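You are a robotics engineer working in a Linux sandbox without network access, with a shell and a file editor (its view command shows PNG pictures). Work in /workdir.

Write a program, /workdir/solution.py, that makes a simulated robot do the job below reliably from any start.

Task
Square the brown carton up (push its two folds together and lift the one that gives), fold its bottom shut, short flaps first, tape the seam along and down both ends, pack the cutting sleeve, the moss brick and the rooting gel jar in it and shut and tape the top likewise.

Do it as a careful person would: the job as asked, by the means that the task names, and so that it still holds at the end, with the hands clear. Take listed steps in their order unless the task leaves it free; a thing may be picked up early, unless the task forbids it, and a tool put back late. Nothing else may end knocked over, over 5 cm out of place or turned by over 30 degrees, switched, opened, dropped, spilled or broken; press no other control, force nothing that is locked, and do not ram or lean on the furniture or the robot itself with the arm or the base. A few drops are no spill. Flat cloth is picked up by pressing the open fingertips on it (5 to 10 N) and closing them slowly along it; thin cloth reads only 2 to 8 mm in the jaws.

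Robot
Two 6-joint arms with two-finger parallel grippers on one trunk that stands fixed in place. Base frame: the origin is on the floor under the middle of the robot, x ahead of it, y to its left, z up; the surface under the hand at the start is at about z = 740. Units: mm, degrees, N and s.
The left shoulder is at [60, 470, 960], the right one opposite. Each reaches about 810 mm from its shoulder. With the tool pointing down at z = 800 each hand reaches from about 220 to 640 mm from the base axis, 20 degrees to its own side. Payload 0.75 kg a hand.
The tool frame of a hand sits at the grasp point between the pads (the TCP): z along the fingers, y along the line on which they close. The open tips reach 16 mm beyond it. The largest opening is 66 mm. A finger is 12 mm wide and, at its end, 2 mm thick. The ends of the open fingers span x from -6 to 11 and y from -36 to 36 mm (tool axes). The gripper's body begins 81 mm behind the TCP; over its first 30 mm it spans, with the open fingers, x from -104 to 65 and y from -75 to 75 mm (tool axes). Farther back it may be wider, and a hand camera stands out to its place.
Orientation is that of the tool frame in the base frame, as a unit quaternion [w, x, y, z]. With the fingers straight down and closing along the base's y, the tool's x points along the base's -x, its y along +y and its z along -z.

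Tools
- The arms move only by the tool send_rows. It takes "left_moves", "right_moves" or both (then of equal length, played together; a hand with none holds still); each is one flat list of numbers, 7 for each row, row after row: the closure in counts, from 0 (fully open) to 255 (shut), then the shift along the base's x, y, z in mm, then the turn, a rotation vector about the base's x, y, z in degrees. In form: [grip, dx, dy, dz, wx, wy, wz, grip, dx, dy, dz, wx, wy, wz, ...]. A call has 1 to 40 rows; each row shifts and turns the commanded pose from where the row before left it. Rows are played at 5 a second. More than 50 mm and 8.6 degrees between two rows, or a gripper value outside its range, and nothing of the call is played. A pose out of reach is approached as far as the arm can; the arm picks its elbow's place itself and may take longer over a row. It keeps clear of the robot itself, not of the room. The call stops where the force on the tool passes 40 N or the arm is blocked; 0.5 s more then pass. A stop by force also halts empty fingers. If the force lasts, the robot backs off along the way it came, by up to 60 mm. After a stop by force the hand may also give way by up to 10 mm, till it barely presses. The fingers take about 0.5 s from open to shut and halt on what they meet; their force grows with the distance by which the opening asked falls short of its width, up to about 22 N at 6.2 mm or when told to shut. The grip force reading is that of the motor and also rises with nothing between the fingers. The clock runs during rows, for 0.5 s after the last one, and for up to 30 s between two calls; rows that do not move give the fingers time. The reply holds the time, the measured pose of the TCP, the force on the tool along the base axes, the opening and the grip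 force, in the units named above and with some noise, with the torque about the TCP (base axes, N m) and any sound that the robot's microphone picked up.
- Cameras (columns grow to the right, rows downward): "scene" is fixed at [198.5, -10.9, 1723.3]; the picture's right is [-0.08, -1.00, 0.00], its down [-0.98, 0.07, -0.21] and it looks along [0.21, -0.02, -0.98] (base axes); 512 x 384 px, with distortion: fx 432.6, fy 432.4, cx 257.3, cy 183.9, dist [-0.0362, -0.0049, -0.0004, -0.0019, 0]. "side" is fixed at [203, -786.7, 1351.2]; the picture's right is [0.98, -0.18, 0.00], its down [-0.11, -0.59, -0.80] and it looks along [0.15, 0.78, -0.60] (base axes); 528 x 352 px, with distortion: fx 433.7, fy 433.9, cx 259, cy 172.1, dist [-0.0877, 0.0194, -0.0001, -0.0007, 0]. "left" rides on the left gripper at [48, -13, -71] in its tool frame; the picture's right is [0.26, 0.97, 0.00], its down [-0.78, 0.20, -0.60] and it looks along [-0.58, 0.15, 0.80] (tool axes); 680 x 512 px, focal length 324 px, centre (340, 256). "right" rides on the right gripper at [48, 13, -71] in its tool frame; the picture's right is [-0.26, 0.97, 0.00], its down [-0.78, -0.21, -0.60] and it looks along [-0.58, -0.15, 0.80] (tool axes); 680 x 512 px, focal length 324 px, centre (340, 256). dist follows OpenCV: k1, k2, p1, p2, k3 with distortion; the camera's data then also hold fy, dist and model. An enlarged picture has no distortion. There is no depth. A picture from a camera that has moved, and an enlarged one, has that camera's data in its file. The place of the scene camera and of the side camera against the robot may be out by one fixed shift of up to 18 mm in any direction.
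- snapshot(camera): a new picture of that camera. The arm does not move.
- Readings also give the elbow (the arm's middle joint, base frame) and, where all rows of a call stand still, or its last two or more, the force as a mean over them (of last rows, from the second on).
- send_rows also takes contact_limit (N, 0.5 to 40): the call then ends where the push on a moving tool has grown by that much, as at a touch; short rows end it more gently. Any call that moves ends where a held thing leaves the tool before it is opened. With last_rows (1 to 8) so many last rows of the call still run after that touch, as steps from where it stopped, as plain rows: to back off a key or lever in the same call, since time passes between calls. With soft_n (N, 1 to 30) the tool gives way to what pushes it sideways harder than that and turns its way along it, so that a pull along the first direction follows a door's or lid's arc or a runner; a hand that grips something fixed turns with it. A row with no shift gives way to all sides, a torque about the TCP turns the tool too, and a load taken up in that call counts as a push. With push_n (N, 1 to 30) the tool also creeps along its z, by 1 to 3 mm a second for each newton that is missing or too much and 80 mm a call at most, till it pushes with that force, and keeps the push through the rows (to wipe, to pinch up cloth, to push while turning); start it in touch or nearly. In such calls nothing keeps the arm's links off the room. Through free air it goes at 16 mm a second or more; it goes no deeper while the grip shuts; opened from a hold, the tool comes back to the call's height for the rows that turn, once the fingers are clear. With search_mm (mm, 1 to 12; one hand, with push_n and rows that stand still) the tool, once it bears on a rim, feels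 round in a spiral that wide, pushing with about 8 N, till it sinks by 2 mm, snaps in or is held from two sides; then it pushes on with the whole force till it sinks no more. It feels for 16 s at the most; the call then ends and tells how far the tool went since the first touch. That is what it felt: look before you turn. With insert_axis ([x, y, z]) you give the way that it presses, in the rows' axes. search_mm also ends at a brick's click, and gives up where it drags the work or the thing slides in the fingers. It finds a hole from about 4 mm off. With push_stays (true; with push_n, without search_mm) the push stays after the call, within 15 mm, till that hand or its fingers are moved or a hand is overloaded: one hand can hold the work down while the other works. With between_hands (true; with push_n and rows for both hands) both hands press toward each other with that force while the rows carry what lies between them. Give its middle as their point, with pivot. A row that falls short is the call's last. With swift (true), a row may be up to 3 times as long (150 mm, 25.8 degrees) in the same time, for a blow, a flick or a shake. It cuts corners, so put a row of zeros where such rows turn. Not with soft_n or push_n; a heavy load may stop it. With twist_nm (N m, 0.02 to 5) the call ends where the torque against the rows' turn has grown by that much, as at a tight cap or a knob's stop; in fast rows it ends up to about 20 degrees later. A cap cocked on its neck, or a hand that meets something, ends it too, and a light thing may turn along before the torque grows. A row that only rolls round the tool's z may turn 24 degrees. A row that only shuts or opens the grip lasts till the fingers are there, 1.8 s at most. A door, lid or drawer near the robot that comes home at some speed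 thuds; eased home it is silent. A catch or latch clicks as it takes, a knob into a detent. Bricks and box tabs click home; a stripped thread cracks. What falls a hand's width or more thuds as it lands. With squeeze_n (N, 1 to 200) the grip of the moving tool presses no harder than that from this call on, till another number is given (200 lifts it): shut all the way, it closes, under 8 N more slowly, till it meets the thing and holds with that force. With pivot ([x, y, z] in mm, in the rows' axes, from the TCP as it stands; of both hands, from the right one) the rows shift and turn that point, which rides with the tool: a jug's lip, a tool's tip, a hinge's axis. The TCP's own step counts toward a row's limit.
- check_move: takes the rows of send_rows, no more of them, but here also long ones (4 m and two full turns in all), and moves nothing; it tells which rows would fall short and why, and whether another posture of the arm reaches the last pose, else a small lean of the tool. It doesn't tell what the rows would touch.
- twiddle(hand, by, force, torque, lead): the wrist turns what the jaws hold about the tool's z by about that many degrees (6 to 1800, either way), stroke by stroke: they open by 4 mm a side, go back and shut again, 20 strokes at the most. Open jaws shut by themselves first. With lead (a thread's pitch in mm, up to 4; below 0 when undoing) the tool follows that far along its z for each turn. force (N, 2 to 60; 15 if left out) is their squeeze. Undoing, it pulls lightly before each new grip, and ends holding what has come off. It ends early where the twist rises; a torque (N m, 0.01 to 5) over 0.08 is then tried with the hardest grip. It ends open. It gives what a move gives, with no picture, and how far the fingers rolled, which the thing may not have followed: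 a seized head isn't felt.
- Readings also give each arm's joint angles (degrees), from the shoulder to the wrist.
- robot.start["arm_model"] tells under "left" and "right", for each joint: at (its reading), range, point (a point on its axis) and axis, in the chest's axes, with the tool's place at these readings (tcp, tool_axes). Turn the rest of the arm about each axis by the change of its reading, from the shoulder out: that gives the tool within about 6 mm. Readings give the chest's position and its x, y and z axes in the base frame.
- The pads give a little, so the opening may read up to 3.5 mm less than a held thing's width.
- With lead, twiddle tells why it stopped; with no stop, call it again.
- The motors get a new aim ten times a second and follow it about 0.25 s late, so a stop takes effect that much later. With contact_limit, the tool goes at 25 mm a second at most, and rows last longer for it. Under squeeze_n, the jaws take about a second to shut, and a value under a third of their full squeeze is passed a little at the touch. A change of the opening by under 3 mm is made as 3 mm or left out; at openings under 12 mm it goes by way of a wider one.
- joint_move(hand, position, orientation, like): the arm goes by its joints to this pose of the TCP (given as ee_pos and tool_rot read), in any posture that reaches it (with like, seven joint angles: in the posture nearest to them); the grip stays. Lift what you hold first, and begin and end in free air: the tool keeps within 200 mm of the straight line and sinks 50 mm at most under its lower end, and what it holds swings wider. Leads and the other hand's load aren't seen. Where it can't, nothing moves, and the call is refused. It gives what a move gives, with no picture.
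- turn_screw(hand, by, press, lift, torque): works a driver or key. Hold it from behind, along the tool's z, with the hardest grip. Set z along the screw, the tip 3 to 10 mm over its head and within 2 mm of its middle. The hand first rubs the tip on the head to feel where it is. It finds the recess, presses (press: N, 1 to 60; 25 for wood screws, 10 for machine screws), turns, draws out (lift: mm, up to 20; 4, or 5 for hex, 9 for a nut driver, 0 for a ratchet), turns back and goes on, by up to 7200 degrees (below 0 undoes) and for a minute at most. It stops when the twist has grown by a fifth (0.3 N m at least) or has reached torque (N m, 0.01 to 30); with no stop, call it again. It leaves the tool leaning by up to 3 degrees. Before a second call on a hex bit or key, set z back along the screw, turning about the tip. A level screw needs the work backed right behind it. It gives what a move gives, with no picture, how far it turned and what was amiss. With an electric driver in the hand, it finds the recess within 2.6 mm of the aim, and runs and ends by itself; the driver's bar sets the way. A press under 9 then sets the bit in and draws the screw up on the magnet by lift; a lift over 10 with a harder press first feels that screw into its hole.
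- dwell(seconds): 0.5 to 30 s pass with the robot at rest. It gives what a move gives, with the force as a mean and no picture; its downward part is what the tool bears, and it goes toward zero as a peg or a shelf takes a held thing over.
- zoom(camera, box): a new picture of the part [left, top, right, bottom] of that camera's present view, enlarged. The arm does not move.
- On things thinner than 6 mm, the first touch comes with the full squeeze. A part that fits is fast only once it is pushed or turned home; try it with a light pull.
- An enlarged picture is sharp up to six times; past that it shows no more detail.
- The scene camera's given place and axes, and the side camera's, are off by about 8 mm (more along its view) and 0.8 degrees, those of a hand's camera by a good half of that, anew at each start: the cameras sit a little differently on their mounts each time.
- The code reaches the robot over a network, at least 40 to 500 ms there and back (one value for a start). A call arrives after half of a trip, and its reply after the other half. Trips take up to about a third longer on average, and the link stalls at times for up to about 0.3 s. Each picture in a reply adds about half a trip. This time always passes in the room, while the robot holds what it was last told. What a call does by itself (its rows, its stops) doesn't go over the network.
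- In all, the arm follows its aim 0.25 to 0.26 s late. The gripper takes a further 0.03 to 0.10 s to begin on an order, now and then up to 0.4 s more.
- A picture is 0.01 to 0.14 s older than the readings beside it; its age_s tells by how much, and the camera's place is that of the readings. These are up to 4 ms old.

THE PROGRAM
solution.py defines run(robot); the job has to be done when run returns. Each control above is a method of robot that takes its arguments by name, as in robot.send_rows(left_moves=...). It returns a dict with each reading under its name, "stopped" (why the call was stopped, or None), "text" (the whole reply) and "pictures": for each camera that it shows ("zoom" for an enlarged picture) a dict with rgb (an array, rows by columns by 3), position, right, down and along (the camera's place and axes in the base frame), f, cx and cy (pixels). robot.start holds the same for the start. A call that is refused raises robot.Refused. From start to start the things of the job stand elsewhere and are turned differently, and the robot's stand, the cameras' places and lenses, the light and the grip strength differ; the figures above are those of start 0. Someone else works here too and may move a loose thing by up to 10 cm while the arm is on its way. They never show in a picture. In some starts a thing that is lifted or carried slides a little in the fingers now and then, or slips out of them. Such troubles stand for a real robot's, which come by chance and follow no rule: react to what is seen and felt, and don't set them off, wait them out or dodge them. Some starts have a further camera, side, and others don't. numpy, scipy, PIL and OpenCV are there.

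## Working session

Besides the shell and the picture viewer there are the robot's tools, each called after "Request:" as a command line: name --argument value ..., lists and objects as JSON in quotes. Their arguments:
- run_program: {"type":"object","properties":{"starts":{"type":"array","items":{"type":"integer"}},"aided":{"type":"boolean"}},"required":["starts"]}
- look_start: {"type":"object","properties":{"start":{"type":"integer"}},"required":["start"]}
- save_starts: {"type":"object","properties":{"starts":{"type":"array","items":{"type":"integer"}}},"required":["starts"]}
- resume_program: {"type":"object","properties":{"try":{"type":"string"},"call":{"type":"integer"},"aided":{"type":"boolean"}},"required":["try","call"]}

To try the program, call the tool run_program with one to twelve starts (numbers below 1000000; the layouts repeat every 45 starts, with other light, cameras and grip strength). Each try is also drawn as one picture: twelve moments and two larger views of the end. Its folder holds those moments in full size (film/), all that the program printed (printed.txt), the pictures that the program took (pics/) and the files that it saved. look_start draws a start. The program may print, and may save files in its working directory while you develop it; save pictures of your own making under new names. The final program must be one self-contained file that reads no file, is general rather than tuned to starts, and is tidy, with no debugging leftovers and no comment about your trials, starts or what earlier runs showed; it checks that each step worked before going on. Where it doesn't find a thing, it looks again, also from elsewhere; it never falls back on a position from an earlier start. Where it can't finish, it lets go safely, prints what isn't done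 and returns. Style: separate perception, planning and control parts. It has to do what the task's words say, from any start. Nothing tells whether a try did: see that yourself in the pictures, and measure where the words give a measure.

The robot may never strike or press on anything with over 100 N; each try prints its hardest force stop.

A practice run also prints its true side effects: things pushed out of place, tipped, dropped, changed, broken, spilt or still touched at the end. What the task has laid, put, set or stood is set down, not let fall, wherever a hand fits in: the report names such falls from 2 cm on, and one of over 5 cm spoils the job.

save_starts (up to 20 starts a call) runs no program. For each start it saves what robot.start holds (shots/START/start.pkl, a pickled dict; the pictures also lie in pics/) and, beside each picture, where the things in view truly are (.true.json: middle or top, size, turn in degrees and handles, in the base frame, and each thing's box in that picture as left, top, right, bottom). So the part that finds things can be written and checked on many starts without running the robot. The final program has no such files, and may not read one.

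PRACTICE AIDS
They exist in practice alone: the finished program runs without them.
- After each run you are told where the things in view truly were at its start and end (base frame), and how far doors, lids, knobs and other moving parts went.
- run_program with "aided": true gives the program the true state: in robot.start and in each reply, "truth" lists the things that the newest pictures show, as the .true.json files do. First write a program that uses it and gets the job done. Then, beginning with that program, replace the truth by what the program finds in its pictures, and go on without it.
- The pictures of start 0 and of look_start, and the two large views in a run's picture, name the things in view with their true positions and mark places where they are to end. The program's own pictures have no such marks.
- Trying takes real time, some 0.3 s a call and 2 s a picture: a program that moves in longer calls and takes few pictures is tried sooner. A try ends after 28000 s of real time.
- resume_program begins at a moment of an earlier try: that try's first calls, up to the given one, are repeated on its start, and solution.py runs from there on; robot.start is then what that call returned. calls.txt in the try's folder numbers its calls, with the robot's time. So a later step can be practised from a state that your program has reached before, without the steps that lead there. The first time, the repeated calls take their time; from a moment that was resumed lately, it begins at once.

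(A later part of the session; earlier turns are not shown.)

```bash
cd /workdir && cat prog/50_motion.py prog/55_plans.py
```

```text
# ======================================================================================
# Planning: free space, ways through it, and places to look from
# ======================================================================================

class Way(namedtuple("Way", "p R grip", defaults=(None, None, None))):
    """A waypoint of a tool; what is left out stays as it was."""

    def after(self, last):
        return Way(*(old if new is None else new for new, old in zip(self, last)))

    def shifted(self, by):
        return self._replace(p=self.p + by)


def fingertip(point, R, grip=SHUT, finger=0):
    """The waypoint that puts the tips' middle, or the tip on the side `finger`, at `point`."""
    return Way(point - R @ vec(0, finger * opening_of(grip) / 2, TIP), R, grip)


def aim(azimuth, tilt):
    """The tool leaning to point toward `azimuth`, with its body's bulky side that way and its jaws across."""
    return Rz(azimuth) @ Ry(-tilt) @ DOWN


def inward(hand, yaw, tilt):
    """The tool leaning to point toward the other hand, its jaws in the plane of the lean."""
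    return Rz(yaw) @ Rx(-tilt * SIDE[hand]) @ DOWN


def opening_of(grip):
    return JAW * (1 - grip / SHUT)


def grip_for(opening):
    return float(np.clip(SHUT * (1 - opening / JAW), OPEN, SHUT))


def joint_tracks(arms, starts, ways, step, turn):
    """Straight lines through each hand's waypoints, in step, as rows of joint angles and grip."""
    last, tracks = dict(starts), {hand: [] for hand in ways}
    for i in range(max(map(len, ways.values()))):
        ends = {hand: way[min(i, len(way) - 1)].after(last[hand]) for hand, way in ways.items()}
        turns = {hand: rotation_vector(end.R @ last[hand].R.T) for hand, end in ends.items()}
        count = int(max(max(norm(end.p - last[hand].p) / step, norm(turns[hand]) / turn)
                        for hand, end in ends.items()) - 1e-6) + 1
        for hand, end in ends.items():
            p, R, grip = last[hand]
            for share in np.arange(1, count + 1) / count:
                q = arms[hand].joints(p + (end.p - p) * share, rotation(turns[hand] * share) @ R)
                tracks[hand].append(np.r_[q, grip + (end.grip - grip) * share])
        last.update(ends)
    tracks = {hand: np.array(track) for hand, track in tracks.items()}
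    for hand, track in tracks.items():
        if np.abs(np.diff(track[:, :6], axis=0)).max(initial=0) > 45:
            raise Unreachable(f"the {hand} wrist would have to swing round")
    return tracks


def reachable(arms, ways):
    """Whether the arms can follow these waypoints."""
    try:
        joint_tracks(arms, {hand: way[0].after(Way(grip=OPEN)) for hand, way in ways.items()}, ways, 40, 15)
    except Unreachable:
        return False
    return True


class Room:
    """What the arms keep clear of."""

    def __init__(self):
        self.things = {
            "table": block((-500, -1500, 0), (1500, 1500, TABLE)),
            "trunk": block((-500, -700, 0), (200, 700, 830)) + block((-500, -60, 0), (-120, 60, 1800)),
            "back": block((585, -1500, 0), (1500, 1500, 1010)) + block((640, -1500, 0), (1500, 1500, 1800)),
            "unknown": block((0, -1500, 0), (1500, 1500, TABLE + 70)),
        }

    def furnish(self, foot):
        """Replace the cautious guesses by the leaflet, which leans back from this foot."""
        del self.things["unknown"]
        leaflet = block((0, -225, 0), (200, 225, 340)).placed(foot.middle, Rz(foot.facing) @ Ry(30))
        self.things["back"] = leaflet + block((660, -1500, 1050), (1500, 1500, 1800))
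        self.things["clutter"] = block((foot.middle[0] + 40, -1500, 0), (1500, 1500, 830))

    def gauge(self, arm, opening, other_arm=None, ignore=()):
        """A function that gives the arm's clearance in each of some postures."""
        boxes = sum((boxes for name, boxes in self.things.items() if name not in ignore), Boxes())

        def clearance(q):
            centres, radii = arm.balls(np.atleast_2d(q)[:, :6], opening)
            gap = boxes.distance(centres)
            if other_arm is not None:
                apart = norm(centres[:, :, None] - other_arm[0], axis=3) - other_arm[1]
                gap = np.minimum(gap, apart.min(2) - 15)
            return (gap - radii).min(1)

        return clearance


LEVER = vec(9, 9, 7, 3.5, 3.5, 2)


def stride(a, b):
    """Roughly how far, in mm, the hand's parts move between two postures."""
    return norm((b - a) * LEVER, axis=-1)


def strain(q):
    """By how many degrees in all the joints are nearer to their limits than is comfortable."""
    return np.maximum(0, 15 - np.minimum(q - Arm.LOW, Arm.HIGH - q)).sum()


def joint_line(a, b, step):
    return np.linspace(a, b, int(stride(a, b) / step) + 2)[1:]


def plan_travel(arm, start, goal, clearance, margin=30.0):
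    """Postures from `start` to `goal` between which the joints can move straight."""
    ends = [(q, clearance(q)[0] - 3) for q in (start, goal)]

    def free(a, b):
        line = joint_line(a, b, 20)
        needed = np.min([np.full(len(line), margin)] + [gap + 0.08 * stride(q, line) for q, gap in ends], axis=0)
        return (clearance(line) >= needed).all()

    if free(start, goal):
        return [start, goal]
    random = np.random.default_rng(0)
    trees = [[[start]], [[goal]]]
    for attempt in range(600):
        tree, other = trees[attempt % 2], trees[1 - attempt % 2]
        aim = start + (goal - start) * random.random() + random.normal(size=6) * vec(20, 20, 20, 30, 25, 30)
        branch = min(tree, key=lambda path: stride(path[-1], aim))
        reach = min(1.0, random.uniform(60, 350) / stride(branch[-1], aim))
        node = np.clip(branch[-1] + (aim - branch[-1]) * reach, arm.LOW, arm.HIGH)
        if not free(branch[-1], node):
            continue
        tree.append(branch + [node])
        link = min(other, key=lambda path: stride(path[-1], node))
        if free(node, link[-1]):
            path = tree[-1] + link[::-1]
            return shortened(path[::-1] if attempt % 2 else path, free)
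    raise Unreachable(f"no free way for the {arm.hand} arm")


def shortened(path, free):
    short, i = [path[0]], 0
    while i < len(path) - 1:
        i = next(j for j in range(len(path) - 1, i, -1) if j == i + 1 or free(path[i], path[j]))
        short.append(path[i])
    return short


def rest_posture(arm):
    return arm.joints(vec(330, SIDE[arm.hand] * 430, 1090), DOWN)


def posture_looking(arm, target, offset, roll, spot=(0.0, -0.4)):
    """The posture with the camera at `target + offset` that shows the target at a picture spot."""
    eye, axes = arm.mount()
    sight = unit(-offset)
    R = frame(sight, [-1, 0, 0]) @ Rz(roll) @ frame(axes @ vec(*spot, 1), [1, 0, 0]).T
    return arm.joints(target + offset - R @ eye, R)


def plan_look(arm, clearance, target, azimuth, elevation, distance):
    """A roomy posture from which the camera sees `target` from about the given side."""
    rest, options = rest_posture(arm), []
    for da, de, scale, roll in itertools.product((0, -20, 20), (0, -10, 10), (1, 0.85, 1.15), range(-120, 121, 30)):
        try:
            q = posture_looking(arm, target, heading(azimuth + da, elevation + de) * distance * scale, roll)
        except Unreachable:
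            continue
        options.append((abs(da) + 2 * abs(de) + 120 * abs(scale - 1) + 0.15 * np.abs(q - rest)[3:].sum() + strain(q), q))
    for _, q in sorted(options, key=lambda option: option[0]):
        if clearance(q)[0] > 35:
            return q
    raise Unreachable(f"the {arm.hand} camera finds no place to look from")


def plan_calibration(arm, clearance, target, start, count=14):
    """Postures that look at `target` and differ in every joint, in a short order of visit."""
    random, options = np.random.default_rng(1), []
    for _ in range(4000):
        offset = heading(random.uniform(0, 360), random.uniform(35, 88)) * random.uniform(270, 430)
        try:
            q = posture_looking(arm, target, offset, random.uniform(-130, 130), random.uniform((-0.3, -0.5), (0.3, -0.2)))
        except Unreachable:
            continue
        if (np.minimum(q - arm.LOW, arm.HIGH - q) > 8).all() and abs(q[3]) < 130 and clearance(q)[0] > 55:
            options.append(q)
        if len(options) >= 150:
            break
    chosen, scale = [start], np.std(options, axis=0)
    for _ in range(count):
        chosen.append(max(options, key=lambda q: norm((q - chosen) / scale, axis=1).min()))
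    for i in range(1, count):
        chosen[i:] = sorted(chosen[i:], key=lambda q: stride(q, chosen[i - 1]))
    return chosen[1:]


# ======================================================================================
# Planning: where to work, and the waypoints of each operation
# ======================================================================================

def plan_site(near):
    """Where the carton is to stand: between the hands, and well on the table."""
    site = vec(370, -15, TABLE)
    return site + vec(np.clip(100 - near.room(site), 0, 35), 0, 0)


def footprint(good):
    return good.boxes().corners()[0]


def in_the_way(good, site):
    return footprint(good)[:, 1].min() < site[1] + 200


class Grip(namedtuple("Grip", "tilt depth offset lean", defaults=(0, 0))):
    """A hold on a good, with the tips `depth` under its top and `offset` from its middle.

    The tool tilts along the good's length and, where the reach calls for it, leans across it.
    """

    def on(self, good, lift=0.0):
        point = good.top + heading(good.yaw) * self.offset + up(lift - self.depth)
        return fingertip(point, Rz(good.yaw) @ Rx(self.lean) @ aim(0, self.tilt), grip_for(good.size[1] + 18))

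    def hover(self, good):
        way = self.on(good)
        return way.shifted(-way.R[:, 2] * 110)


def guises(good):
    """The same good, given with each yaw that its shape allows."""
    yaws = range(-180, 91, 30) if good.round else [wrap(good.yaw + turn + 50) - 50 for turn in (0, 180)]
    return [good._replace(yaw=yaw) for yaw in yaws]


def swing(grip, good, goal, lift):
    """The waypoints that carry a good over to lie above its goal."""
    return [grip.on(good._replace(place=good.place + share * (goal.place - good.place),
                                  yaw=good.yaw + share * (goal.yaw - good.yaw)), lift)._replace(grip=SHUT)
            for share in np.linspace(0, 1, 6)]


def plan_pick(arm, clearance, good, grips, onward):
    """The grip, and the good's guise for it, with the most room and the least strain.

    `onward(grip, good)` gives the waypoints that have to be reachable afterwards.
    """
    options = []
    for (rank, grip), guise in itertools.product(enumerate(grips), guises(good)):
        way = [grip.hover(guise), grip.on(guise, grip.depth + 12), grip.on(guise)]
        if reachable({arm.hand: arm}, {arm.hand: way + onward(grip, guise)}):
            q = arm.joints(way[-1].p, way[-1].R)
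            options.append((5 * rank + 0.1 * abs(guise.yaw + 50) + 8 * max(0, 8 - clearance(q)[0]) + strain(q), grip, guise))
    if not options:
        raise Unreachable(f"the {good.name} lies out of reach")
    return min(options, key=lambda option: option[0])[1:]


def plan_parking(good, others, site, bounds):
    """The nearest free place for a good, out of the way, with room for the fingers at its sides."""
    solid = sum((other.boxes() for other in others), Boxes())
    outline = np.array([(x, y, 0) for x in np.linspace(-1, 1, 7) for y in np.linspace(-1, 1, 5)])
    options = []
    for x, y, yaw in itertools.product(range(270, 600, 10), range(190, 330, 10), (0, 90)):
        spot = good._replace(place=vec(x, y, TABLE), yaw=-yaw)
        points = spot.place + up(10) + outline * spot.size / 2 @ Rz(spot.yaw).T
        fingers = spot.place + up(10) + np.outer((-45, 45), Rz(spot.yaw)[:, 1])
        if not in_the_way(spot, site) and min(bound.room(points).min() for bound in bounds) > 10:
            gap = solid.distance(np.vstack([points, fingers])).min()
            options.append((abs(x - 560) + 4 * abs(y - site[1] - 270) + 30 * max(0, 20 - gap), gap, spot))
    _, gap, spot = min(options, key=lambda option: option[0], default=(0, 0, None))
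    if gap < 8:
        raise GiveUp(f"there is no place to put the {good.name} aside")
    return spot


class Stowage(namedtuple("Stowage", "along across yaw grip twist")):
    """A good's place in the upright carton, clear of the short flaps' sweep, and how it gets there.

    It passes the flaps' edges turned by `twist`, and the hand stands straighter while its camera passes them.
    """

    def goal(self, good, carton):
        place = carton.at(self.along, -self.across, 0) * (1, 1, 0) + up(TABLE + 2 * Carton.CARD)
        return good._replace(place=place, yaw=carton.yaw - 90 + self.yaw)

    def ways(self, good, carton):
        """From the pick over the flaps, and from there down."""
        goal = self.goal(good, carton)
        entry = goal._replace(place=goal.place - heading(carton.yaw - 90) * self.across / 3, yaw=goal.yaw + self.twist)
        steep = self.grip._replace(tilt=self.grip.tilt - 7)
        over = [self.grip.on(good, 50), *swing(self.grip, good._replace(place=good.place + up(7)), entry, 192)]
        down = [self.grip.on(entry, 145), steep.on(goal, 110), steep.on(goal, 65), self.grip.on(goal, 35), self.grip.on(goal, 9)]
        return [[way._replace(grip=SHUT) for way in part] for part in (over, down)]


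STOWAGE = {"cutting sleeve": Stowage(-28, 0, 0, Grip(21, 12, 26), -50),
           "moss brick": Stowage(28, 28, 0, Grip(21, 12, -2), 0),
           "rooting gel jar": Stowage(28, -42, -180, Grip(22, 14, 0), 0)}


def plan_slide(carton, goal, press=11.0):
    """Press on the flat carton and slide it to lie like `goal`; it only turns while it slides to and fro."""

    def pin(flat, height):
        return fingertip(flat.centre * (1, 1, 0) + up(TABLE + 9 + height), Rz(flat.yaw + 90) @ DOWN, OPEN)

    turn = goal.yaw - carton.yaw
    swings = (0, 60, -20, 60, -10) if abs(turn) > 6 else (0,)
    stages = [goal.changed(y=goal.place[1] + swing, yaw=carton.yaw + turn * min(1, (i + 1) / (len(swings) - 0.9)))
              for i, swing in enumerate(swings)]
    return {"right": [pin(carton, 40), *(pin(flat, -press) for flat in (carton, *stages)), pin(stages[-1], 40)]}


class Erection:
    """Squaring the flat carton: the left hand stops the left fold, the right one pushes and lifts the other."""

    def __init__(self, carton):
        self.yaw, self.axes = carton.yaw + 90, Rz(carton.yaw + 90)
        self.stop, self.hinge = carton.folds()[:2]

    def fold(self, angle):
        """Where the right fold is when the walls have opened by `angle`."""
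        return self.hinge + self.axes @ vec(0, -cosd(angle), sind(angle)) * Carton.SHORT

    def closed_in(self, p, R):
        """By how much the right hand, at this pose, has brought the two folds together."""
        tip = p + R @ vec(0, -JAW / 2, TIP)
        return Carton.LONG + Carton.SHORT - norm(((tip - self.stop) @ self.axes)[1:])

    def left(self, out, height, tilt=25):
        R = aim(self.yaw + 90, -tilt)
        return fingertip(self.stop + self.axes @ vec(0, out + 7, height - Carton.CARD), R, OPEN)

    def right(self, point, tilt=25):
        return fingertip(point, inward("right", self.yaw, tilt), OPEN, -1)

    def near_fold(self, out, height):
        return self.right(self.fold(2) * (1, 1, 0) + self.axes @ vec(0, -out, TABLE + height))

    def pushing(self, angle, push):
        fold = self.fold(angle)
        return self.right(fold + unit(self.stop - fold) * push + self.axes @ vec(0, -4, 2))

    def bearing(self, angle, height):
        """Both right fingertips on the upper corner."""
        return self.right(self.fold(angle) + self.axes @ vec(0, 2, height), 0)

    def ways(self):
        return {"left": [self.left(10, 60), self.left(3, -10), self.left(3, -6, 38)],
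                "right": [self.near_fold(10, 60), self.pushing(45, 20), self.pushing(90, 18), self.bearing(133, -8)]}


def wall_pinch(carton, back=0.0):
    """The right hand's grip on the long wall numbered 2, through its upper flap."""
    middle = carton.centre + carton.R @ (carton.slant / 2 + vec(35, Carton.CARD / 2, Carton.RIM + 6 + back))
    return Way(middle, carton.R @ frame([0, 0, -1], [1, 0, 0]))


def plan_stand_up(carton, goal):
    """The ways to the grip, with the carton through the air, and away from it."""
    start, end = wall_pinch(carton), wall_pinch(goal.changed(shear=carton.shear))
    corners = (carton.boxes().corners().reshape(-1, 3) - start.p) @ start.R
    turn, carry = rotation_vector(end.R @ start.R.T), []
    for share in np.linspace(0, 1, 11):
        p, R = start.p + share * (end.p - start.p), rotation(share * turn) @ start.R
        carry.append(Way(p + up(max(0, TABLE + 25 - (p + corners @ R.T)[:, 2].min())), R))
    ready = wall_pinch(carton, 100)._replace(grip=OPEN)
    return [ready, start], carry + [end.shifted(-up(2))], [end.shifted(up(45)), end.shifted(up(100) - vec(10, 40, 0))]




def plan_short_flaps(carton):
    """Both hands straddle the end walls, and their inner fingers push the short flaps in: the ways in and out.

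    The flaps spring back by half, so one that is not yet down is pinched right against its wall.
    """
    carton = carton.facing(90)
    axes = Rz(carton.yaw + carton.shear - 180)
    inward, outward = {}, {}
    for hand, side in SIDE.items():
        crease = carton.at(side * Carton.LONG / 2, 0, Carton.LOW_RIM)

        def tip(inside, height, grip=OPEN):
            return fingertip(crease + axes @ vec(20, -side * inside, height), axes @ aim(0, 15), grip, -side)

        gap = 5 if carton.upper[2 - side] < Carton.DOWN else 17
        arc = [(-25, 115), (-25, 55), (0, 55), (25, 48), (42, 22), (42, 0), (40, -15), (35, -35)]
        inward[hand] = [*(tip(*place) for place in arc), tip(gap, -38, grip_for(gap + 4))]
        outward[hand] = [tip(*place) for place in ((35, -35), (42, 0), (42, 60), (10, 120))]
    return inward, outward


def plan_long_flaps(carton):
    """Each hand sets one finger on a long wall and tips the flap over with the other: the ways in and out."""
    carton = carton.facing(0)

    def ways(*places):
        return {hand: [fingertip(carton.at(0, side * (Carton.SHORT / 2 + Carton.CARD + out), Carton.RIM + height),
                                 inward(hand, carton.yaw, tilt), OPEN, side) for tilt, out, height in places]
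                for hand, side in SIDE.items()}

    return (ways((85, 45, -15), (85, 0, -15), (75, -4, -15), (65, -5, -15), (55, -5, -17), (45, -4, -22),
                 (40, -3, -35), (40, 0, -50), (40, 3, -62)),
            ways((40, 8, -20), (40, 30, 30), (40, 50, 70)))


SQUEEZE, LIFT = 8.0, 22.0


def clamping(tips, stages):
    """Both hands clamp the carton between their shut tips, take it through `stages`, and let go.

    `tips(hand, stage, out)` is the waypoint with the tips `out` off their wall.
    """
    first, last = stages[0], stages[-1]
    return {hand: [tips(hand, first, 35), tips(hand, first, 3), *(tips(hand, stage, -SQUEEZE) for stage in stages),
                   tips(hand, last, 3), tips(hand, last, 40)] for hand in HANDS}


def plan_turn(carton, place, yaw):
    """One stroke that takes the standing carton to `place` and turns it toward `yaw`; also gives how it ends.

    The wrists follow half of the turn; the one that comes near the robot leans back, to stay bent.
    """
    strokes = []
    for quarter, width in ((0, Carton.SHORT), (90, Carton.LONG)):
        start = wrap(carton.yaw - quarter, 180)
        turn = np.clip(start + np.clip(yaw - carton.yaw, -54, 54), -45, 45) - start
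        strokes.append((abs(start) > 54, round(abs(yaw - carton.yaw - turn)), abs(start), start, turn, width))
    *_, start, turn, width = min(strokes)
    goal = carton.changed(x=place[0], y=place[1], yaw=carton.yaw + turn)

    def tips(hand, stage, out):
        share, lift = stage
        angle, middle = start + share * turn, carton.centre + share * (goal.centre - carton.centre)
        point = middle + heading(angle + 90) * SIDE[hand] * (width / 2 + Carton.CARD + out) + up(10 + lift)
        lean = 0.42 * max(0, SIDE[hand] * start, SIDE[hand] * (start + turn))
        return fingertip(point, Rz(angle / 2) @ Ry(lean) @ inward(hand, 0, 40))

    return clamping(tips, [(0, 0), *((share, LIFT) for share in np.linspace(0, 1, 9)), (1, 0)]), goal


def plan_roll(carton, goal, turn):
    """One stroke that clamps the end walls and rolls the carton by a quarter `turn` about its length, onto `goal`."""
    start, end = carton.centre, goal.centre
    yaw = wrap(carton.yaw - 90, 180)
    held = -20 * carton.R[:, 2] @ Rz(yaw)
    corners = (carton.boxes().corners().reshape(-1, 3) - start) @ Rz(yaw)

    def tips(hand, stage, out):
        share, lift = stage
        axes = Rz(yaw * (1 - share))
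        middle = start + share * (end - start)
        middle[2] = TABLE + lift - (corners @ Ry(turn * share).T)[:, 2].min()
        point = middle + axes @ (Ry(turn * share) @ held + vec(0, SIDE[hand] * (Carton.LONG / 2 + Carton.CARD + out), 0))
        return fingertip(point, axes @ Ry(turn * (share - 0.5)) @ inward(hand, 0, 49))

    return clamping(tips, [(0, 0), *((share, LIFT) for share in np.linspace(0, 1, 13)), (1, 0)])


def plan_gun_lift(gun):
    """From over the handle down to it, and up again in an arc on which the gun pivots until it hangs."""

    def holding(rise, lift=0.0):
        pivot = gun.at(vec(225, 0, -29) + Ry(rise) @ vec(-225, 0, 26)) + up(lift)
        R = gun.R @ aim(0, 0.55 * rise)
        return Way(pivot - R[:, 2] * 14, R)

    return [holding(0, 110), holding(0, 35), *(holding(rise) for rise in range(0, 71, 10)), holding(70, 45)]


def plan_hold_down(carton):
    """The left fingers press the long flaps shut near the left end: the ways down and up."""
    carton = carton.facing(90)

    def tips(height, opening):
        return fingertip(carton.at(85, 0, Carton.RIM + height), aim(carton.yaw + 180, 45), grip_for(opening))

    return ([tips(95, JAW), tips(40, JAW), tips(25, 58), tips(10, 50), tips(-5, 43), tips(-15, 43)],
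            [tips(10, 43), tips(95, JAW)])


class Taping:
    """The right hand's ways for half a strip: from past the seam's middle to its right end, and down.

    Places are those of the roller's axle, along the seam and over the creases; `lean` is the handle's.
    """

    TOP, WALL = 3.0, -115.0

    def __init__(self, carton, held):
        self.carton, self.held = carton.facing(90), held

    def roller(self, along, height, lean):
        axes = Rz(self.carton.yaw) @ Ry(-lean) @ frame([0, -1, 0], [0, 0, -1])
        R = axes @ self.held.R.T
        return Way(self.carton.at(along, 0, Carton.RIM + height) - R @ self.held.at(Gun.ROLLER), R, SHUT)

    def ways(self, *places):
        return [self.roller(*place) for place in places]

    def arrive(self):
        return self.ways((-200, 45, 22), (-100, 50, 22), (12, 35, 22))

    def along(self):
        return self.ways((12, self.TOP, 22), (-122, self.TOP, 22), (-135, 10, 30), (-138, 0, 60), (-138, -15, 96))

    def down(self):
        return self.ways((self.WALL, -15, 96), (self.WALL, 6, 96), (-138, 6, 96), (-138, -15, 96),
                         (self.WALL, -15, 96), (self.WALL, -30, 92), (self.WALL, -45, 88))

    def tear(self):
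        return self.ways((-140, -45, 88), (-170, -25, 88), (-230, -10, 80))
```

```bash
cd /workdir && cat prog/60_rig.py prog/70_job.py
```

```text
# ======================================================================================
# Control
# ======================================================================================

class Drive:
    """Turns wanted joint angles into rows, allowing for the soft joints' sag and friction."""

    SAG = vec(0, 1.6, 0.6, 1.7, 1.0, 0)
    FRICTION = vec(0.14, 0.38, 0.34, 0.16, 0.21, 0.19)

    def __init__(self, arm, q):
        self.arm, self.goal, self.grip = arm, q, OPEN
        self.drift = np.zeros(6)
        self.told = arm.nominal(q - self.SAG * arm.levers(q))

    def step(self, q):
        """The shift and turn to command so that the arm comes to rest at `q`."""
        self.drift = np.clip(self.drift + (q - self.goal) / 0.15, -1, 1)
        levers = self.arm.levers(q)
        friction = self.FRICTION + vec(0, 0.71 * abs(levers[1]), 0, 0, 0, 0)
        p, R = self.arm.nominal(q - self.SAG * levers + friction * self.drift)
        row = np.r_[p - self.told[0], rotation_vector(R @ self.told[1].T)]
        self.goal, self.told = q, (p, R)
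        return row

    def halt(self, q, grip, passed):
        """Note what a stop has left the arm told: the pose at `q`, or the nearest one on the rows `passed`."""
        here = self.arm.nominal(q)
        line = [(p + (p1 - p) * t, rotation(rotation_vector(R1 @ R.T) * t) @ R)
                for (p, R), (p1, R1) in zip(passed, passed[1:]) for t in np.linspace(0, 1, 11)]
        self.goal, self.grip = q, grip
        self.told = min(line, key=lambda on: norm(on[0] - here[0]) + norm(rotation_vector(on[1] @ here[1].T)), default=here)

    def lag(self, q):
        """The shift and turn by which the tool, at readings `q`, is off its goal."""
        (p, R), (goal_p, goal_R) = self.arm.nominal(q), self.arm.nominal(self.goal)
        return p - goal_p, rotation_vector(R @ goal_R.T)

    def allow_for(self, q):
        """Take the present lag for an error of the command, to be made up by the next step."""
        shift, turn = self.lag(q)
        self.told = self.told[0] + shift, rotation(turn) @ self.told[1]
        self.drift = np.clip(self.drift + (self.goal - q) / 0.15, -1, 1)


class Rig:
    """Both arms with their grippers and cameras. All poses are true ones."""

    def __init__(self, robot):
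        self.robot, self.reply = robot, robot.start
        self.arms = {hand: Arm(hand, robot.start) for hand in HANDS}
        self.drives = {hand: Drive(arm, self.q(hand)) for hand, arm in self.arms.items()}
        self.whites = {hand: [] for hand in HANDS}
        self.room = Room()
        self.heard, self.laden = [], set()

    def q(self, hand):
        return self.arms[hand].reading(self.reply)

    def opening(self, hand):
        return self.reply[hand + "_gripper_width"]

    def pose(self, hand):
        return self.arms[hand].pose(self.q(hand))

    def goal(self, hand):
        return Way(*self.arms[hand].pose(self.drives[hand].goal), self.drives[hand].grip)

    def lag(self, hand):
        """How far the tool stands off where it was sent; it grows with the push against it."""
        return self.pose(hand)[0] - self.goal(hand).p

    def balls(self, hand):
        centres, radii = self.arms[hand].balls(self.q(hand)[None], self.opening(hand))
        return centres[0], radii

    def gauge(self, hand, grip=None, ignore=(), alone=False):
        opening = self.opening(hand) if grip is None else opening_of(grip)
        return self.room.gauge(self.arms[hand], opening, None if alone else self.balls(OTHER[hand]), ignore)

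    def play(self, tracks, hold=0, retries=4, **options):
        """Send rows of joint angles and grip; raises Stopped if the robot ends them early."""
        rows, numbers = {hand: [] for hand in tracks}, []
        trail = {hand: [self.drives[hand].told] for hand in tracks}
        for number, points in enumerate(zip(*tracks.values())):
            steps = [self.drives[hand].step(point[:6]) for hand, point in zip(tracks, points)]
            parts = int(max(max(norm(step[:3]) / 48, norm(step[3:]) / 8.4) for step in steps)) + 1
            numbers += [number] * parts
            for hand, point, step in zip(tracks, points, steps):
                self.drives[hand].grip = float(np.clip(point[6], OPEN, SHUT))
                rows[hand] += [[self.drives[hand].grip, *(step / parts).tolist()]] * parts
                trail[hand] += [self.drives[hand].told] * parts
        numbers += numbers[-1:] * hold
        for hand in tracks:
            rows[hand] += [[self.drives[hand].grip] + [0.0] * 6] * hold
        for first in range(0, len(numbers), 40):
            moves = {hand + "_moves": sum(rows[hand][first:first + 40], []) for hand in tracks}
            self.reply = self.robot.send_rows(**moves, **options)
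            self.heard += re.findall(r"rip|snap|thud", " ".join(re.findall(r"heard.*", self.reply["text"])))
            reason = self.reply["stopped"]
            if reason:
                named = re.search(r"row (\d+)", reason)
                last = int(np.clip(first + (int(named.group(1)) if named else 40), 1, len(numbers))) - 1
                for hand in tracks:
                    passed = trail[hand][max(0, last - 6):last + 2] if "row's line" in reason else []
                    self.drives[hand].halt(self.q(hand), rows[hand][last][0], passed)
                if "left the tool" not in reason or self.laden & set(tracks) or not retries:
                    raise Stopped(reason)
                rest = {hand: track[min(numbers[last] + 1, len(track) - 1):] for hand, track in tracks.items()}
                return self.play(rest, min(hold, max(0, len(numbers) - last - 2)), retries - 1, **options)

    def move(self, ways, step=25.0, turn=6.0, **options):
        """Move the hands named in `ways` together, in straight lines through their waypoints."""
        self.play(joint_tracks(self.arms, {hand: self.goal(hand) for hand in ways}, ways, step, turn), **options)

    def go(self, hand, *way, **options):
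        self.move({hand: way}, **options)

    def shift(self, hand, by, **options):
        self.go(hand, self.goal(hand).shifted(by), **options)

    def set_grip(self, hand, grip, hold=3, **options):
        self.play({hand: [np.r_[self.drives[hand].goal, grip]]}, hold, **options)

    def wait(self, seconds):
        self.reply = self.robot.dwell(seconds=seconds)

    def settle(self, *hands):
        """Make up for what the hands, in free air, have fallen short."""
        for _ in range(3):
            lags = {hand: self.drives[hand].lag(self.q(hand)) for hand in hands}
            off = [hand for hand, (shift, turn) in lags.items() if norm(shift) > 1.2 or norm(turn) > 0.7]
            if not off:
                return
            for hand in off:
                self.drives[hand].allow_for(self.q(hand))
            self.play({hand: [np.r_[self.drives[hand].goal, self.drives[hand].grip]] for hand in off})

    def travel(self, hand, goal, grip=None, ignore=()):
        """Take one hand to a posture or a waypoint by a way that touches nothing."""
        arm, drive = self.arms[hand], self.drives[hand]
        if isinstance(goal, Way):
            goal, grip = arm.joints(goal.p, goal.R), goal.grip
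        grip = drive.grip if grip is None else grip
        path = plan_travel(arm, drive.goal, goal, self.gauge(hand, min(grip, drive.grip), ignore))
        track = [np.vstack([joint_line(a, b, 40), b]) for a, b in zip(path, path[1:])]
        self.play({hand: [np.r_[q, grip] for q in np.vstack(track)]})

    def approach(self, ways):
        """Bring the hands to their first waypoints, having made sure that they can follow the others."""
        if not reachable(self.arms, ways):
            raise Unreachable("the arms cannot follow the plan")
        for hand, way in ways.items():
            self.travel(hand, way[0])
        self.settle(*ways)

    def rest(self, *hands):
        for hand in hands or HANDS:
            if stride(self.drives[hand].goal, rest_posture(self.arms[hand])) > 40 or self.drives[hand].grip != OPEN:
                self.travel(hand, rest_posture(self.arms[hand]), OPEN)

    def view(self, hand):
        picture = self.robot.snapshot(camera=hand)["pictures"][hand]
        view = View(picture, self.arms[hand], self.q(hand), self.opening(hand), self.balls(OTHER[hand]))
        if np.isfinite(view.white).all() and "unknown" in self.room.things:
            self.whites[hand].append(view.white)
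        view.white = self.white(hand)
        return view

    def white(self, hand):
        return np.median(self.whites[hand] or [np.log([190.0] * 3)], axis=0)

    def look(self, hand, target, azimuth, elevation, distance):
        """A view of `target` from about the given side."""
        clearance = self.gauge(hand, OPEN)
        self.travel(hand, plan_look(self.arms[hand], clearance, target, azimuth, elevation, distance), OPEN)
        return self.view(hand)


# ======================================================================================
# The job
# ======================================================================================

class Job:
    def __init__(self, robot):
        self.rig = Rig(robot)
        self.carton = self.gun = self.bounds = self.site = None
        self.goods = {}

    # ---- finding things

    def calibrate(self):
        """Find the flat carton, and both arms' errors against it."""
        rig = self.rig
        rig.rest()
        for _ in range(3):
            views = []
            for hand in HANDS:
                views.append(rig.look(hand, vec(420, SIDE[hand] * 60 - 120, TABLE), SIDE[hand] * 110, 75, 480))
                rig.rest(hand)
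            carton, _ = search_carton(views, Carton.flat(420, -150, -90), 200, (-40, -20, 0, 20, 40))
            for hand, arm in rig.arms.items():
                for q in plan_calibration(arm, rig.gauge(hand), carton.centre, rig.q(hand)):
                    rig.travel(hand, q)
                    views.append(rig.view(hand))
                rig.rest(hand)
            for view in views:
                view.white = rig.white(view.arm.hand)
            carton, shares = calibrate(views, carton)
            if np.median(shares) > 0.6:
                return self.note(carton)
        raise GiveUp("the flat carton is not to be seen")

    def note(self, thing):
        """Take a thing to be where it was last seen or put."""
        if isinstance(thing, Good):
            self.goods[thing.name], name = thing, thing.name
        else:
            name = type(thing).__name__.lower()
            setattr(self, name, thing)
        self.rig.room.things[name] = thing.boxes()
        return thing

    def sweep(self, turn=0):
        """Views of all the table's left part."""
        looks = ((360, 60, 100, 65), (520, 60, 140, 65), (520, 220, 180, 70), (360, 220, 60, 75), (440, 130, 190, 55), (400, 380, 180, 80))
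        return [self.rig.look("left", vec(x, y, TABLE), azimuth + turn, elevation, 430) for x, y, azimuth, elevation in looks]

    def survey(self):
        self.goods = {}
        self.note(self.carton)
        views = []
        for turn in (0, 25, -25):
            views += self.sweep(turn)
            goods = [find_good(name, size, views, vec(440, 130, TABLE), 240) for name, size in Good.SIZES.items()]
            bounds = find_bounds(views)
            print([(g.place, g.yaw, round(float(s), 2)) for g, s in goods], bounds)
            if min(score for _, score in goods) > 0.4 and min(score for score, _ in bounds[1:]) > 0.25:
                break
        else:
            raise GiveUp("the goods are not all to be seen")
        self.bounds = [bound for _, bound in bounds]
        self.site = plan_site(self.bounds[0])
        for good, _ in goods:
            self.note(good)
        self.rig.rest()
        self.seek_gun()
        self.rig.room.furnish(self.bounds[2])

    def seek_gun(self):
        for sides in (((180, 80), (120, 65)), ((90, 70), (210, 65)), ((150, 55), (60, 80))):
            gun, score = find_gun([self.rig.look("right", vec(430, -570, TABLE), *side, 460) for side in sides])
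            if score > 0.4:
                return self.note(gun)
        raise GiveUp("the tape gun is not to be seen")

    def seek_good(self, name):
        good = self.goods[name]
        views = [self.rig.look("left", good.top, azimuth, 70, 400) for azimuth in (100, 170)]
        for turn in (0, 25, -25):
            found, score = find_good(name, Good.SIZES[name], views, good.place * (1, 1, 0) + up(TABLE), 200, self.carton.boxes())
            if score > 0.4:
                return self.note(found)
            views += self.sweep(turn)
        raise GiveUp(f"the {name} is not to be seen")

    def observe(self, guess):
        """Look at the carton from both sides; `guess` is how it should be by now."""
        rig = self.rig
        self.note(guess)
        views = [rig.look(hand, guess.centre, SIDE[hand] * 125, 55, 420) for hand in HANDS]
        carton, share = fit_carton(views, guess)
        carton = judge(self, views, guess, carton, share)
        return self.note(carton)

    # ---- the goods

    def pick(self, name, grips, onward):
        """Grip a good with the left hand, after a last look at it; gives the grip and the good."""
        rig = self.rig
        for _ in range(5):
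            clearance = rig.gauge("left", grip_for(self.goods[name].size[1] + 18), ignore=[name], alone=True)
            grip, good = plan_pick(rig.arms["left"], clearance, self.goods[name], grips, onward)
            rig.approach({"left": [grip.hover(good)]})
            seen, score = find_good(name, good.size, [rig.view("left")], good.place, 20)
            turn = 0 if good.round else wrap(seen.yaw - good.yaw, 180)
            print(name, grip, good.yaw, seen.place - good.place, turn, round(float(score), 2))
            if score < 0.3 or norm(seen.place - good.place) > 12 or abs(turn) > 10:
                self.seek_good(name)
                continue
            good = self.note(seen._replace(yaw=good.yaw + turn))
            for lift in (grip.depth + 12, 0):
                rig.go("left", grip.on(good, lift), step=15)
                rig.settle("left")
            rig.set_grip("left", SHUT, hold=6, squeeze_n=8)
            lags(rig, "gripped")
            if abs(rig.opening("left") - good.size[1] + 1) < 5:
                del rig.room.things[name]
                return grip, good
            rig.set_grip("left", OPEN)
            rig.shift("left", up(80))
            self.seek_good(name)
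        raise GiveUp(f"the {name} cannot be gripped")

    def park(self):
        """Put the goods aside that lie where the carton is to be worked on."""
        rig = self.rig
        grips = [Grip(tilt, 20, offset, lean) for offset, lean in ((0, 0), (-20, 0), (-20, 10), (-30, 18)) for tilt in (15, 25, 35)]
        for name in Good.SIZES:
            if in_the_way(self.goods[name], self.site):
                others = [good for good in self.goods.values() if good.name != name]
                spot = plan_parking(self.goods[name], others, self.site, self.bounds)
                grip, good = self.pick(name, grips, lambda grip, good: swing(grip, good, spot, 45) + [grip.on(spot)])
                rig.go("left", *swing(grip, good, spot, 45), grip.on(spot, 10)._replace(grip=SHUT))
                rig.settle("left")
                rig.shift("left", -up(11), step=5)
                rig.set_grip("left", grip.on(spot).grip, squeeze_n=200)
                rig.go("left", grip.on(spot, 40), grip.hover(spot))
                self.note(spot)
                peek(f"parked {name} {spot.place} {spot.yaw}")
        rig.rest()

    # ---- the carton

    def perform(self, ways, **options):
        """Carry out a plan whose first waypoints lie in free air."""
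        self.rig.approach(ways)
        hovering(self)
        self.rig.move({hand: way[1:] for hand, way in ways.items()}, **options)

    def place_flat(self):
        """Slide the flat carton to where both hands reach its folds."""
        goal = Carton.flat(400, self.site[1] - 97, -94)
        for _ in range(3):
            if norm(self.carton.place - goal.place) < 25 and abs(self.carton.yaw - goal.yaw) < 8:
                return
            self.perform(plan_slide(self.carton, goal), step=12)
            self.observe(goal)

    def square(self):
        rig, plan = self.rig, Erection(self.carton)
        rig.approach(plan.ways())
        rig.move({"left": [plan.left(10, 15)], "right": [plan.near_fold(8, 20)]})
        rig.settle(*HANDS)
        rig.move({"left": [plan.left(7, -10), plan.left(3, -10)], "right": [plan.near_fold(8, 6), plan.near_fold(-12, 6)]}, step=5)
        rig.go("right", plan.near_fold(-14, 36), step=8)
        for angle, push in ((15, 22), (22, 24), (30, 24), (30, 29), (30, 34), (30, 39)):
            rig.go("right", plan.pushing(angle, push), step=5, hold=2)
            lags(rig, angle, push, plan.closed_in(*rig.pose("right"))); peek()
            if angle == 30 and plan.closed_in(*rig.pose("right")) > 9:
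                break
        else:
            raise Setback("the carton does not give")
        for angle, less, tilt in ((40, 2, 25), (55, 4, 30), (70, 6, 38), (80, 6, 38), (90, 6, 38)):
            rig.move({"left": [plan.left(3, -8, tilt)], "right": [plan.pushing(angle, push - less)]}, step=8)
        lags(rig, "up", plan.closed_in(*rig.pose("right"))); peek("up")
        rig.go("left", plan.left(8, 20, 38), plan.left(70, 110, 38))
        rig.rest("left")
        rig.go("right", *(plan.bearing(angle, -12) for angle in (92, 100, 110, 120, 130, 136)), step=8, turn=3, hold=50)
        rig.go("right", *(plan.bearing(angle, 0) for angle in (125, 110, 95, 80)), plan.bearing(78, 70), step=10)
        self.observe(self.carton.changed(shear=82))

    def stand_up(self):
        rig = self.rig
        for y in range(-30, -140, -10):
            goal = Carton.standing(self.site[0], y, -90)
            reach, carry, leave = plan_stand_up(self.carton, goal)
            if reachable(rig.arms, {"right": reach + carry + leave}):
                break
        rig.rest("left")
        self.perform({"right": reach}, step=15)
        rig.settle("right")
        rig.set_grip("right", SHUT, squeeze_n=200)
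        lags(rig, "pinched")
        rig.go("right", *carry[:-1], step=20)
        rig.settle("right")
        rig.go("right", carry[-1], step=6)
        rig.set_grip("right", OPEN)
        rig.go("right", *leave)
        self.observe(goal)

    def bring(self, yaw, place=None):
        """Stroke by stroke, turn the standing carton to `yaw` and set it at `place`."""
        place = self.site if place is None else place
        for _ in range(7):
            if abs(self.carton.yaw - yaw) < 6 and norm((self.carton.place - place)[:2]) < 18:
                return
            ways, goal = plan_turn(self.carton, place, yaw)
            self.perform(ways, step=8, turn=3)
            self.observe(goal)

    def short_flaps(self):
        for seconds in (3, 12, 30):
            inward, outward = plan_short_flaps(self.carton)
            self.perform(inward, step=8, squeeze_n=200)
            self.rig.wait(seconds)
            lags(self.rig, "short"); peek()
            self.rig.move(outward, step=12)
            self.observe(self.carton.changed(shear=90, upper=(0, 90, 0, 90)))
            if self.carton.upper[1::2].min() > Carton.DOWN:
                break

    def long_flaps(self):
        self.note(self.carton.facing(90))
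        self.bring(0)
        inward, outward = plan_long_flaps(self.carton)
        self.perform(inward, step=5, turn=3)
        self.rig.wait(25)
        lags(self.rig, "long"); peek()
        self.rig.move(outward, step=10)
        self.observe(self.carton.changed(upper=(52, 90, 52, 90)))
        self.bring(90)

    def fetch_gun(self):
        rig = self.rig
        self.seek_gun()
        way = plan_gun_lift(self.gun)
        rig.approach({"right": [way[0]._replace(grip=OPEN), *way[1:]]})
        for point in way[1:3]:
            rig.go("right", point, step=15)
            rig.settle("right")
        rig.set_grip("right", SHUT, hold=6, squeeze_n=8)
        lags(rig, "gun gripped")
        rig.laden.add("right")
        rig.go("right", *way[3:-1], step=15)
        rig.set_grip("right", SHUT, squeeze_n=200)
        self.check_gun()
        rig.go("right", way[-1], step=15)
        self.check_gun()

    def check_gun(self):
        self.held = true_held(self)

    def return_gun(self):
        rig, way = self.rig, plan_gun_lift(self.gun)
        rig.go("right", way[-1].shifted(up(30)), step=20, turn=4)
        self.check_gun()
        rig.go("right", *way[:1:-1], step=12)
        rig.laden.clear()
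        rig.set_grip("right", OPEN)
        rig.go("right", way[1], way[0])
        peek(f"gun back {self.gun.p}")

    def tape_half(self):
        rig = self.rig
        self.fetch_gun()
        press, release = plan_hold_down(self.carton)
        self.perform({"left": press}, step=6)
        lags(rig, "held"); peek()
        rig.go("right", *Taping(self.carton, self.held).arrive(), step=20, turn=4)
        rig.settle("right")
        self.check_gun()
        for part in (Taping.along, Taping.down, Taping.tear):
            rig.heard.clear()
            rig.go("right", *part(Taping(self.carton, self.held)), step=4, turn=2)
            lags(rig, part.__name__, rig.heard); peek()
            self.check_gun()
        rig.go("left", *release, step=12)
        rig.go("right", Taping(self.carton, self.held).roller(-250, 30, 22), turn=4)
        self.return_gun()
        self.observe(self.carton.changed(upper=90))

    def about(self):
        self.note(self.carton.facing(90))
        self.bring(270)

    def flip(self):
        x, y, _ = self.site
        for goal in (Carton.on_its_side(x, y, -90), Carton.upright(x, y, 90)):
            self.perform(plan_roll(self.carton, goal, -90), step=8, turn=4)
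            self.observe(goal)

    def pack(self):
        rig = self.rig
        self.note(self.carton.facing(90))
        self.bring(90, self.site + vec(0, 30, 0))
        rig.rest("right")
        for name, stowage in STOWAGE.items():
            carton = self.carton.facing(90)
            _, good = self.pick(name, [stowage.grip], lambda _, good: sum(stowage.ways(good, carton), []))
            over, down = stowage.ways(good, carton)
            rig.laden.add("left")
            rig.go("left", *over, step=20)
            rig.settle("left")
            keep(f"over{SPY.n}", [rig.view("left")]); peek("over")
            for way in down:
                rig.go("left", way, step=8, turn=4)
                lags(rig, "down")
            peek("down")
            rig.laden.clear()
            rig.set_grip("left", grip_for(good.size[1] + 7), squeeze_n=200)
            rig.go("left", *(way._replace(grip=None) for way in down[-2:0:-1]), over[-1]._replace(grip=None), step=15)
            keep(f"in{SPY.n}", [rig.view("left")]); peek(f"packed {stowage.goal(good, carton).place}")
            self.observe(carton)

    STEPS = ("calibrate", "survey", "park", "place_flat", "square", "stand_up", "short_flaps", "long_flaps",
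             "tape_half", "about", "tape_half", "flip", "pack", "short_flaps", "long_flaps", "tape_half", "about", "tape_half")
```

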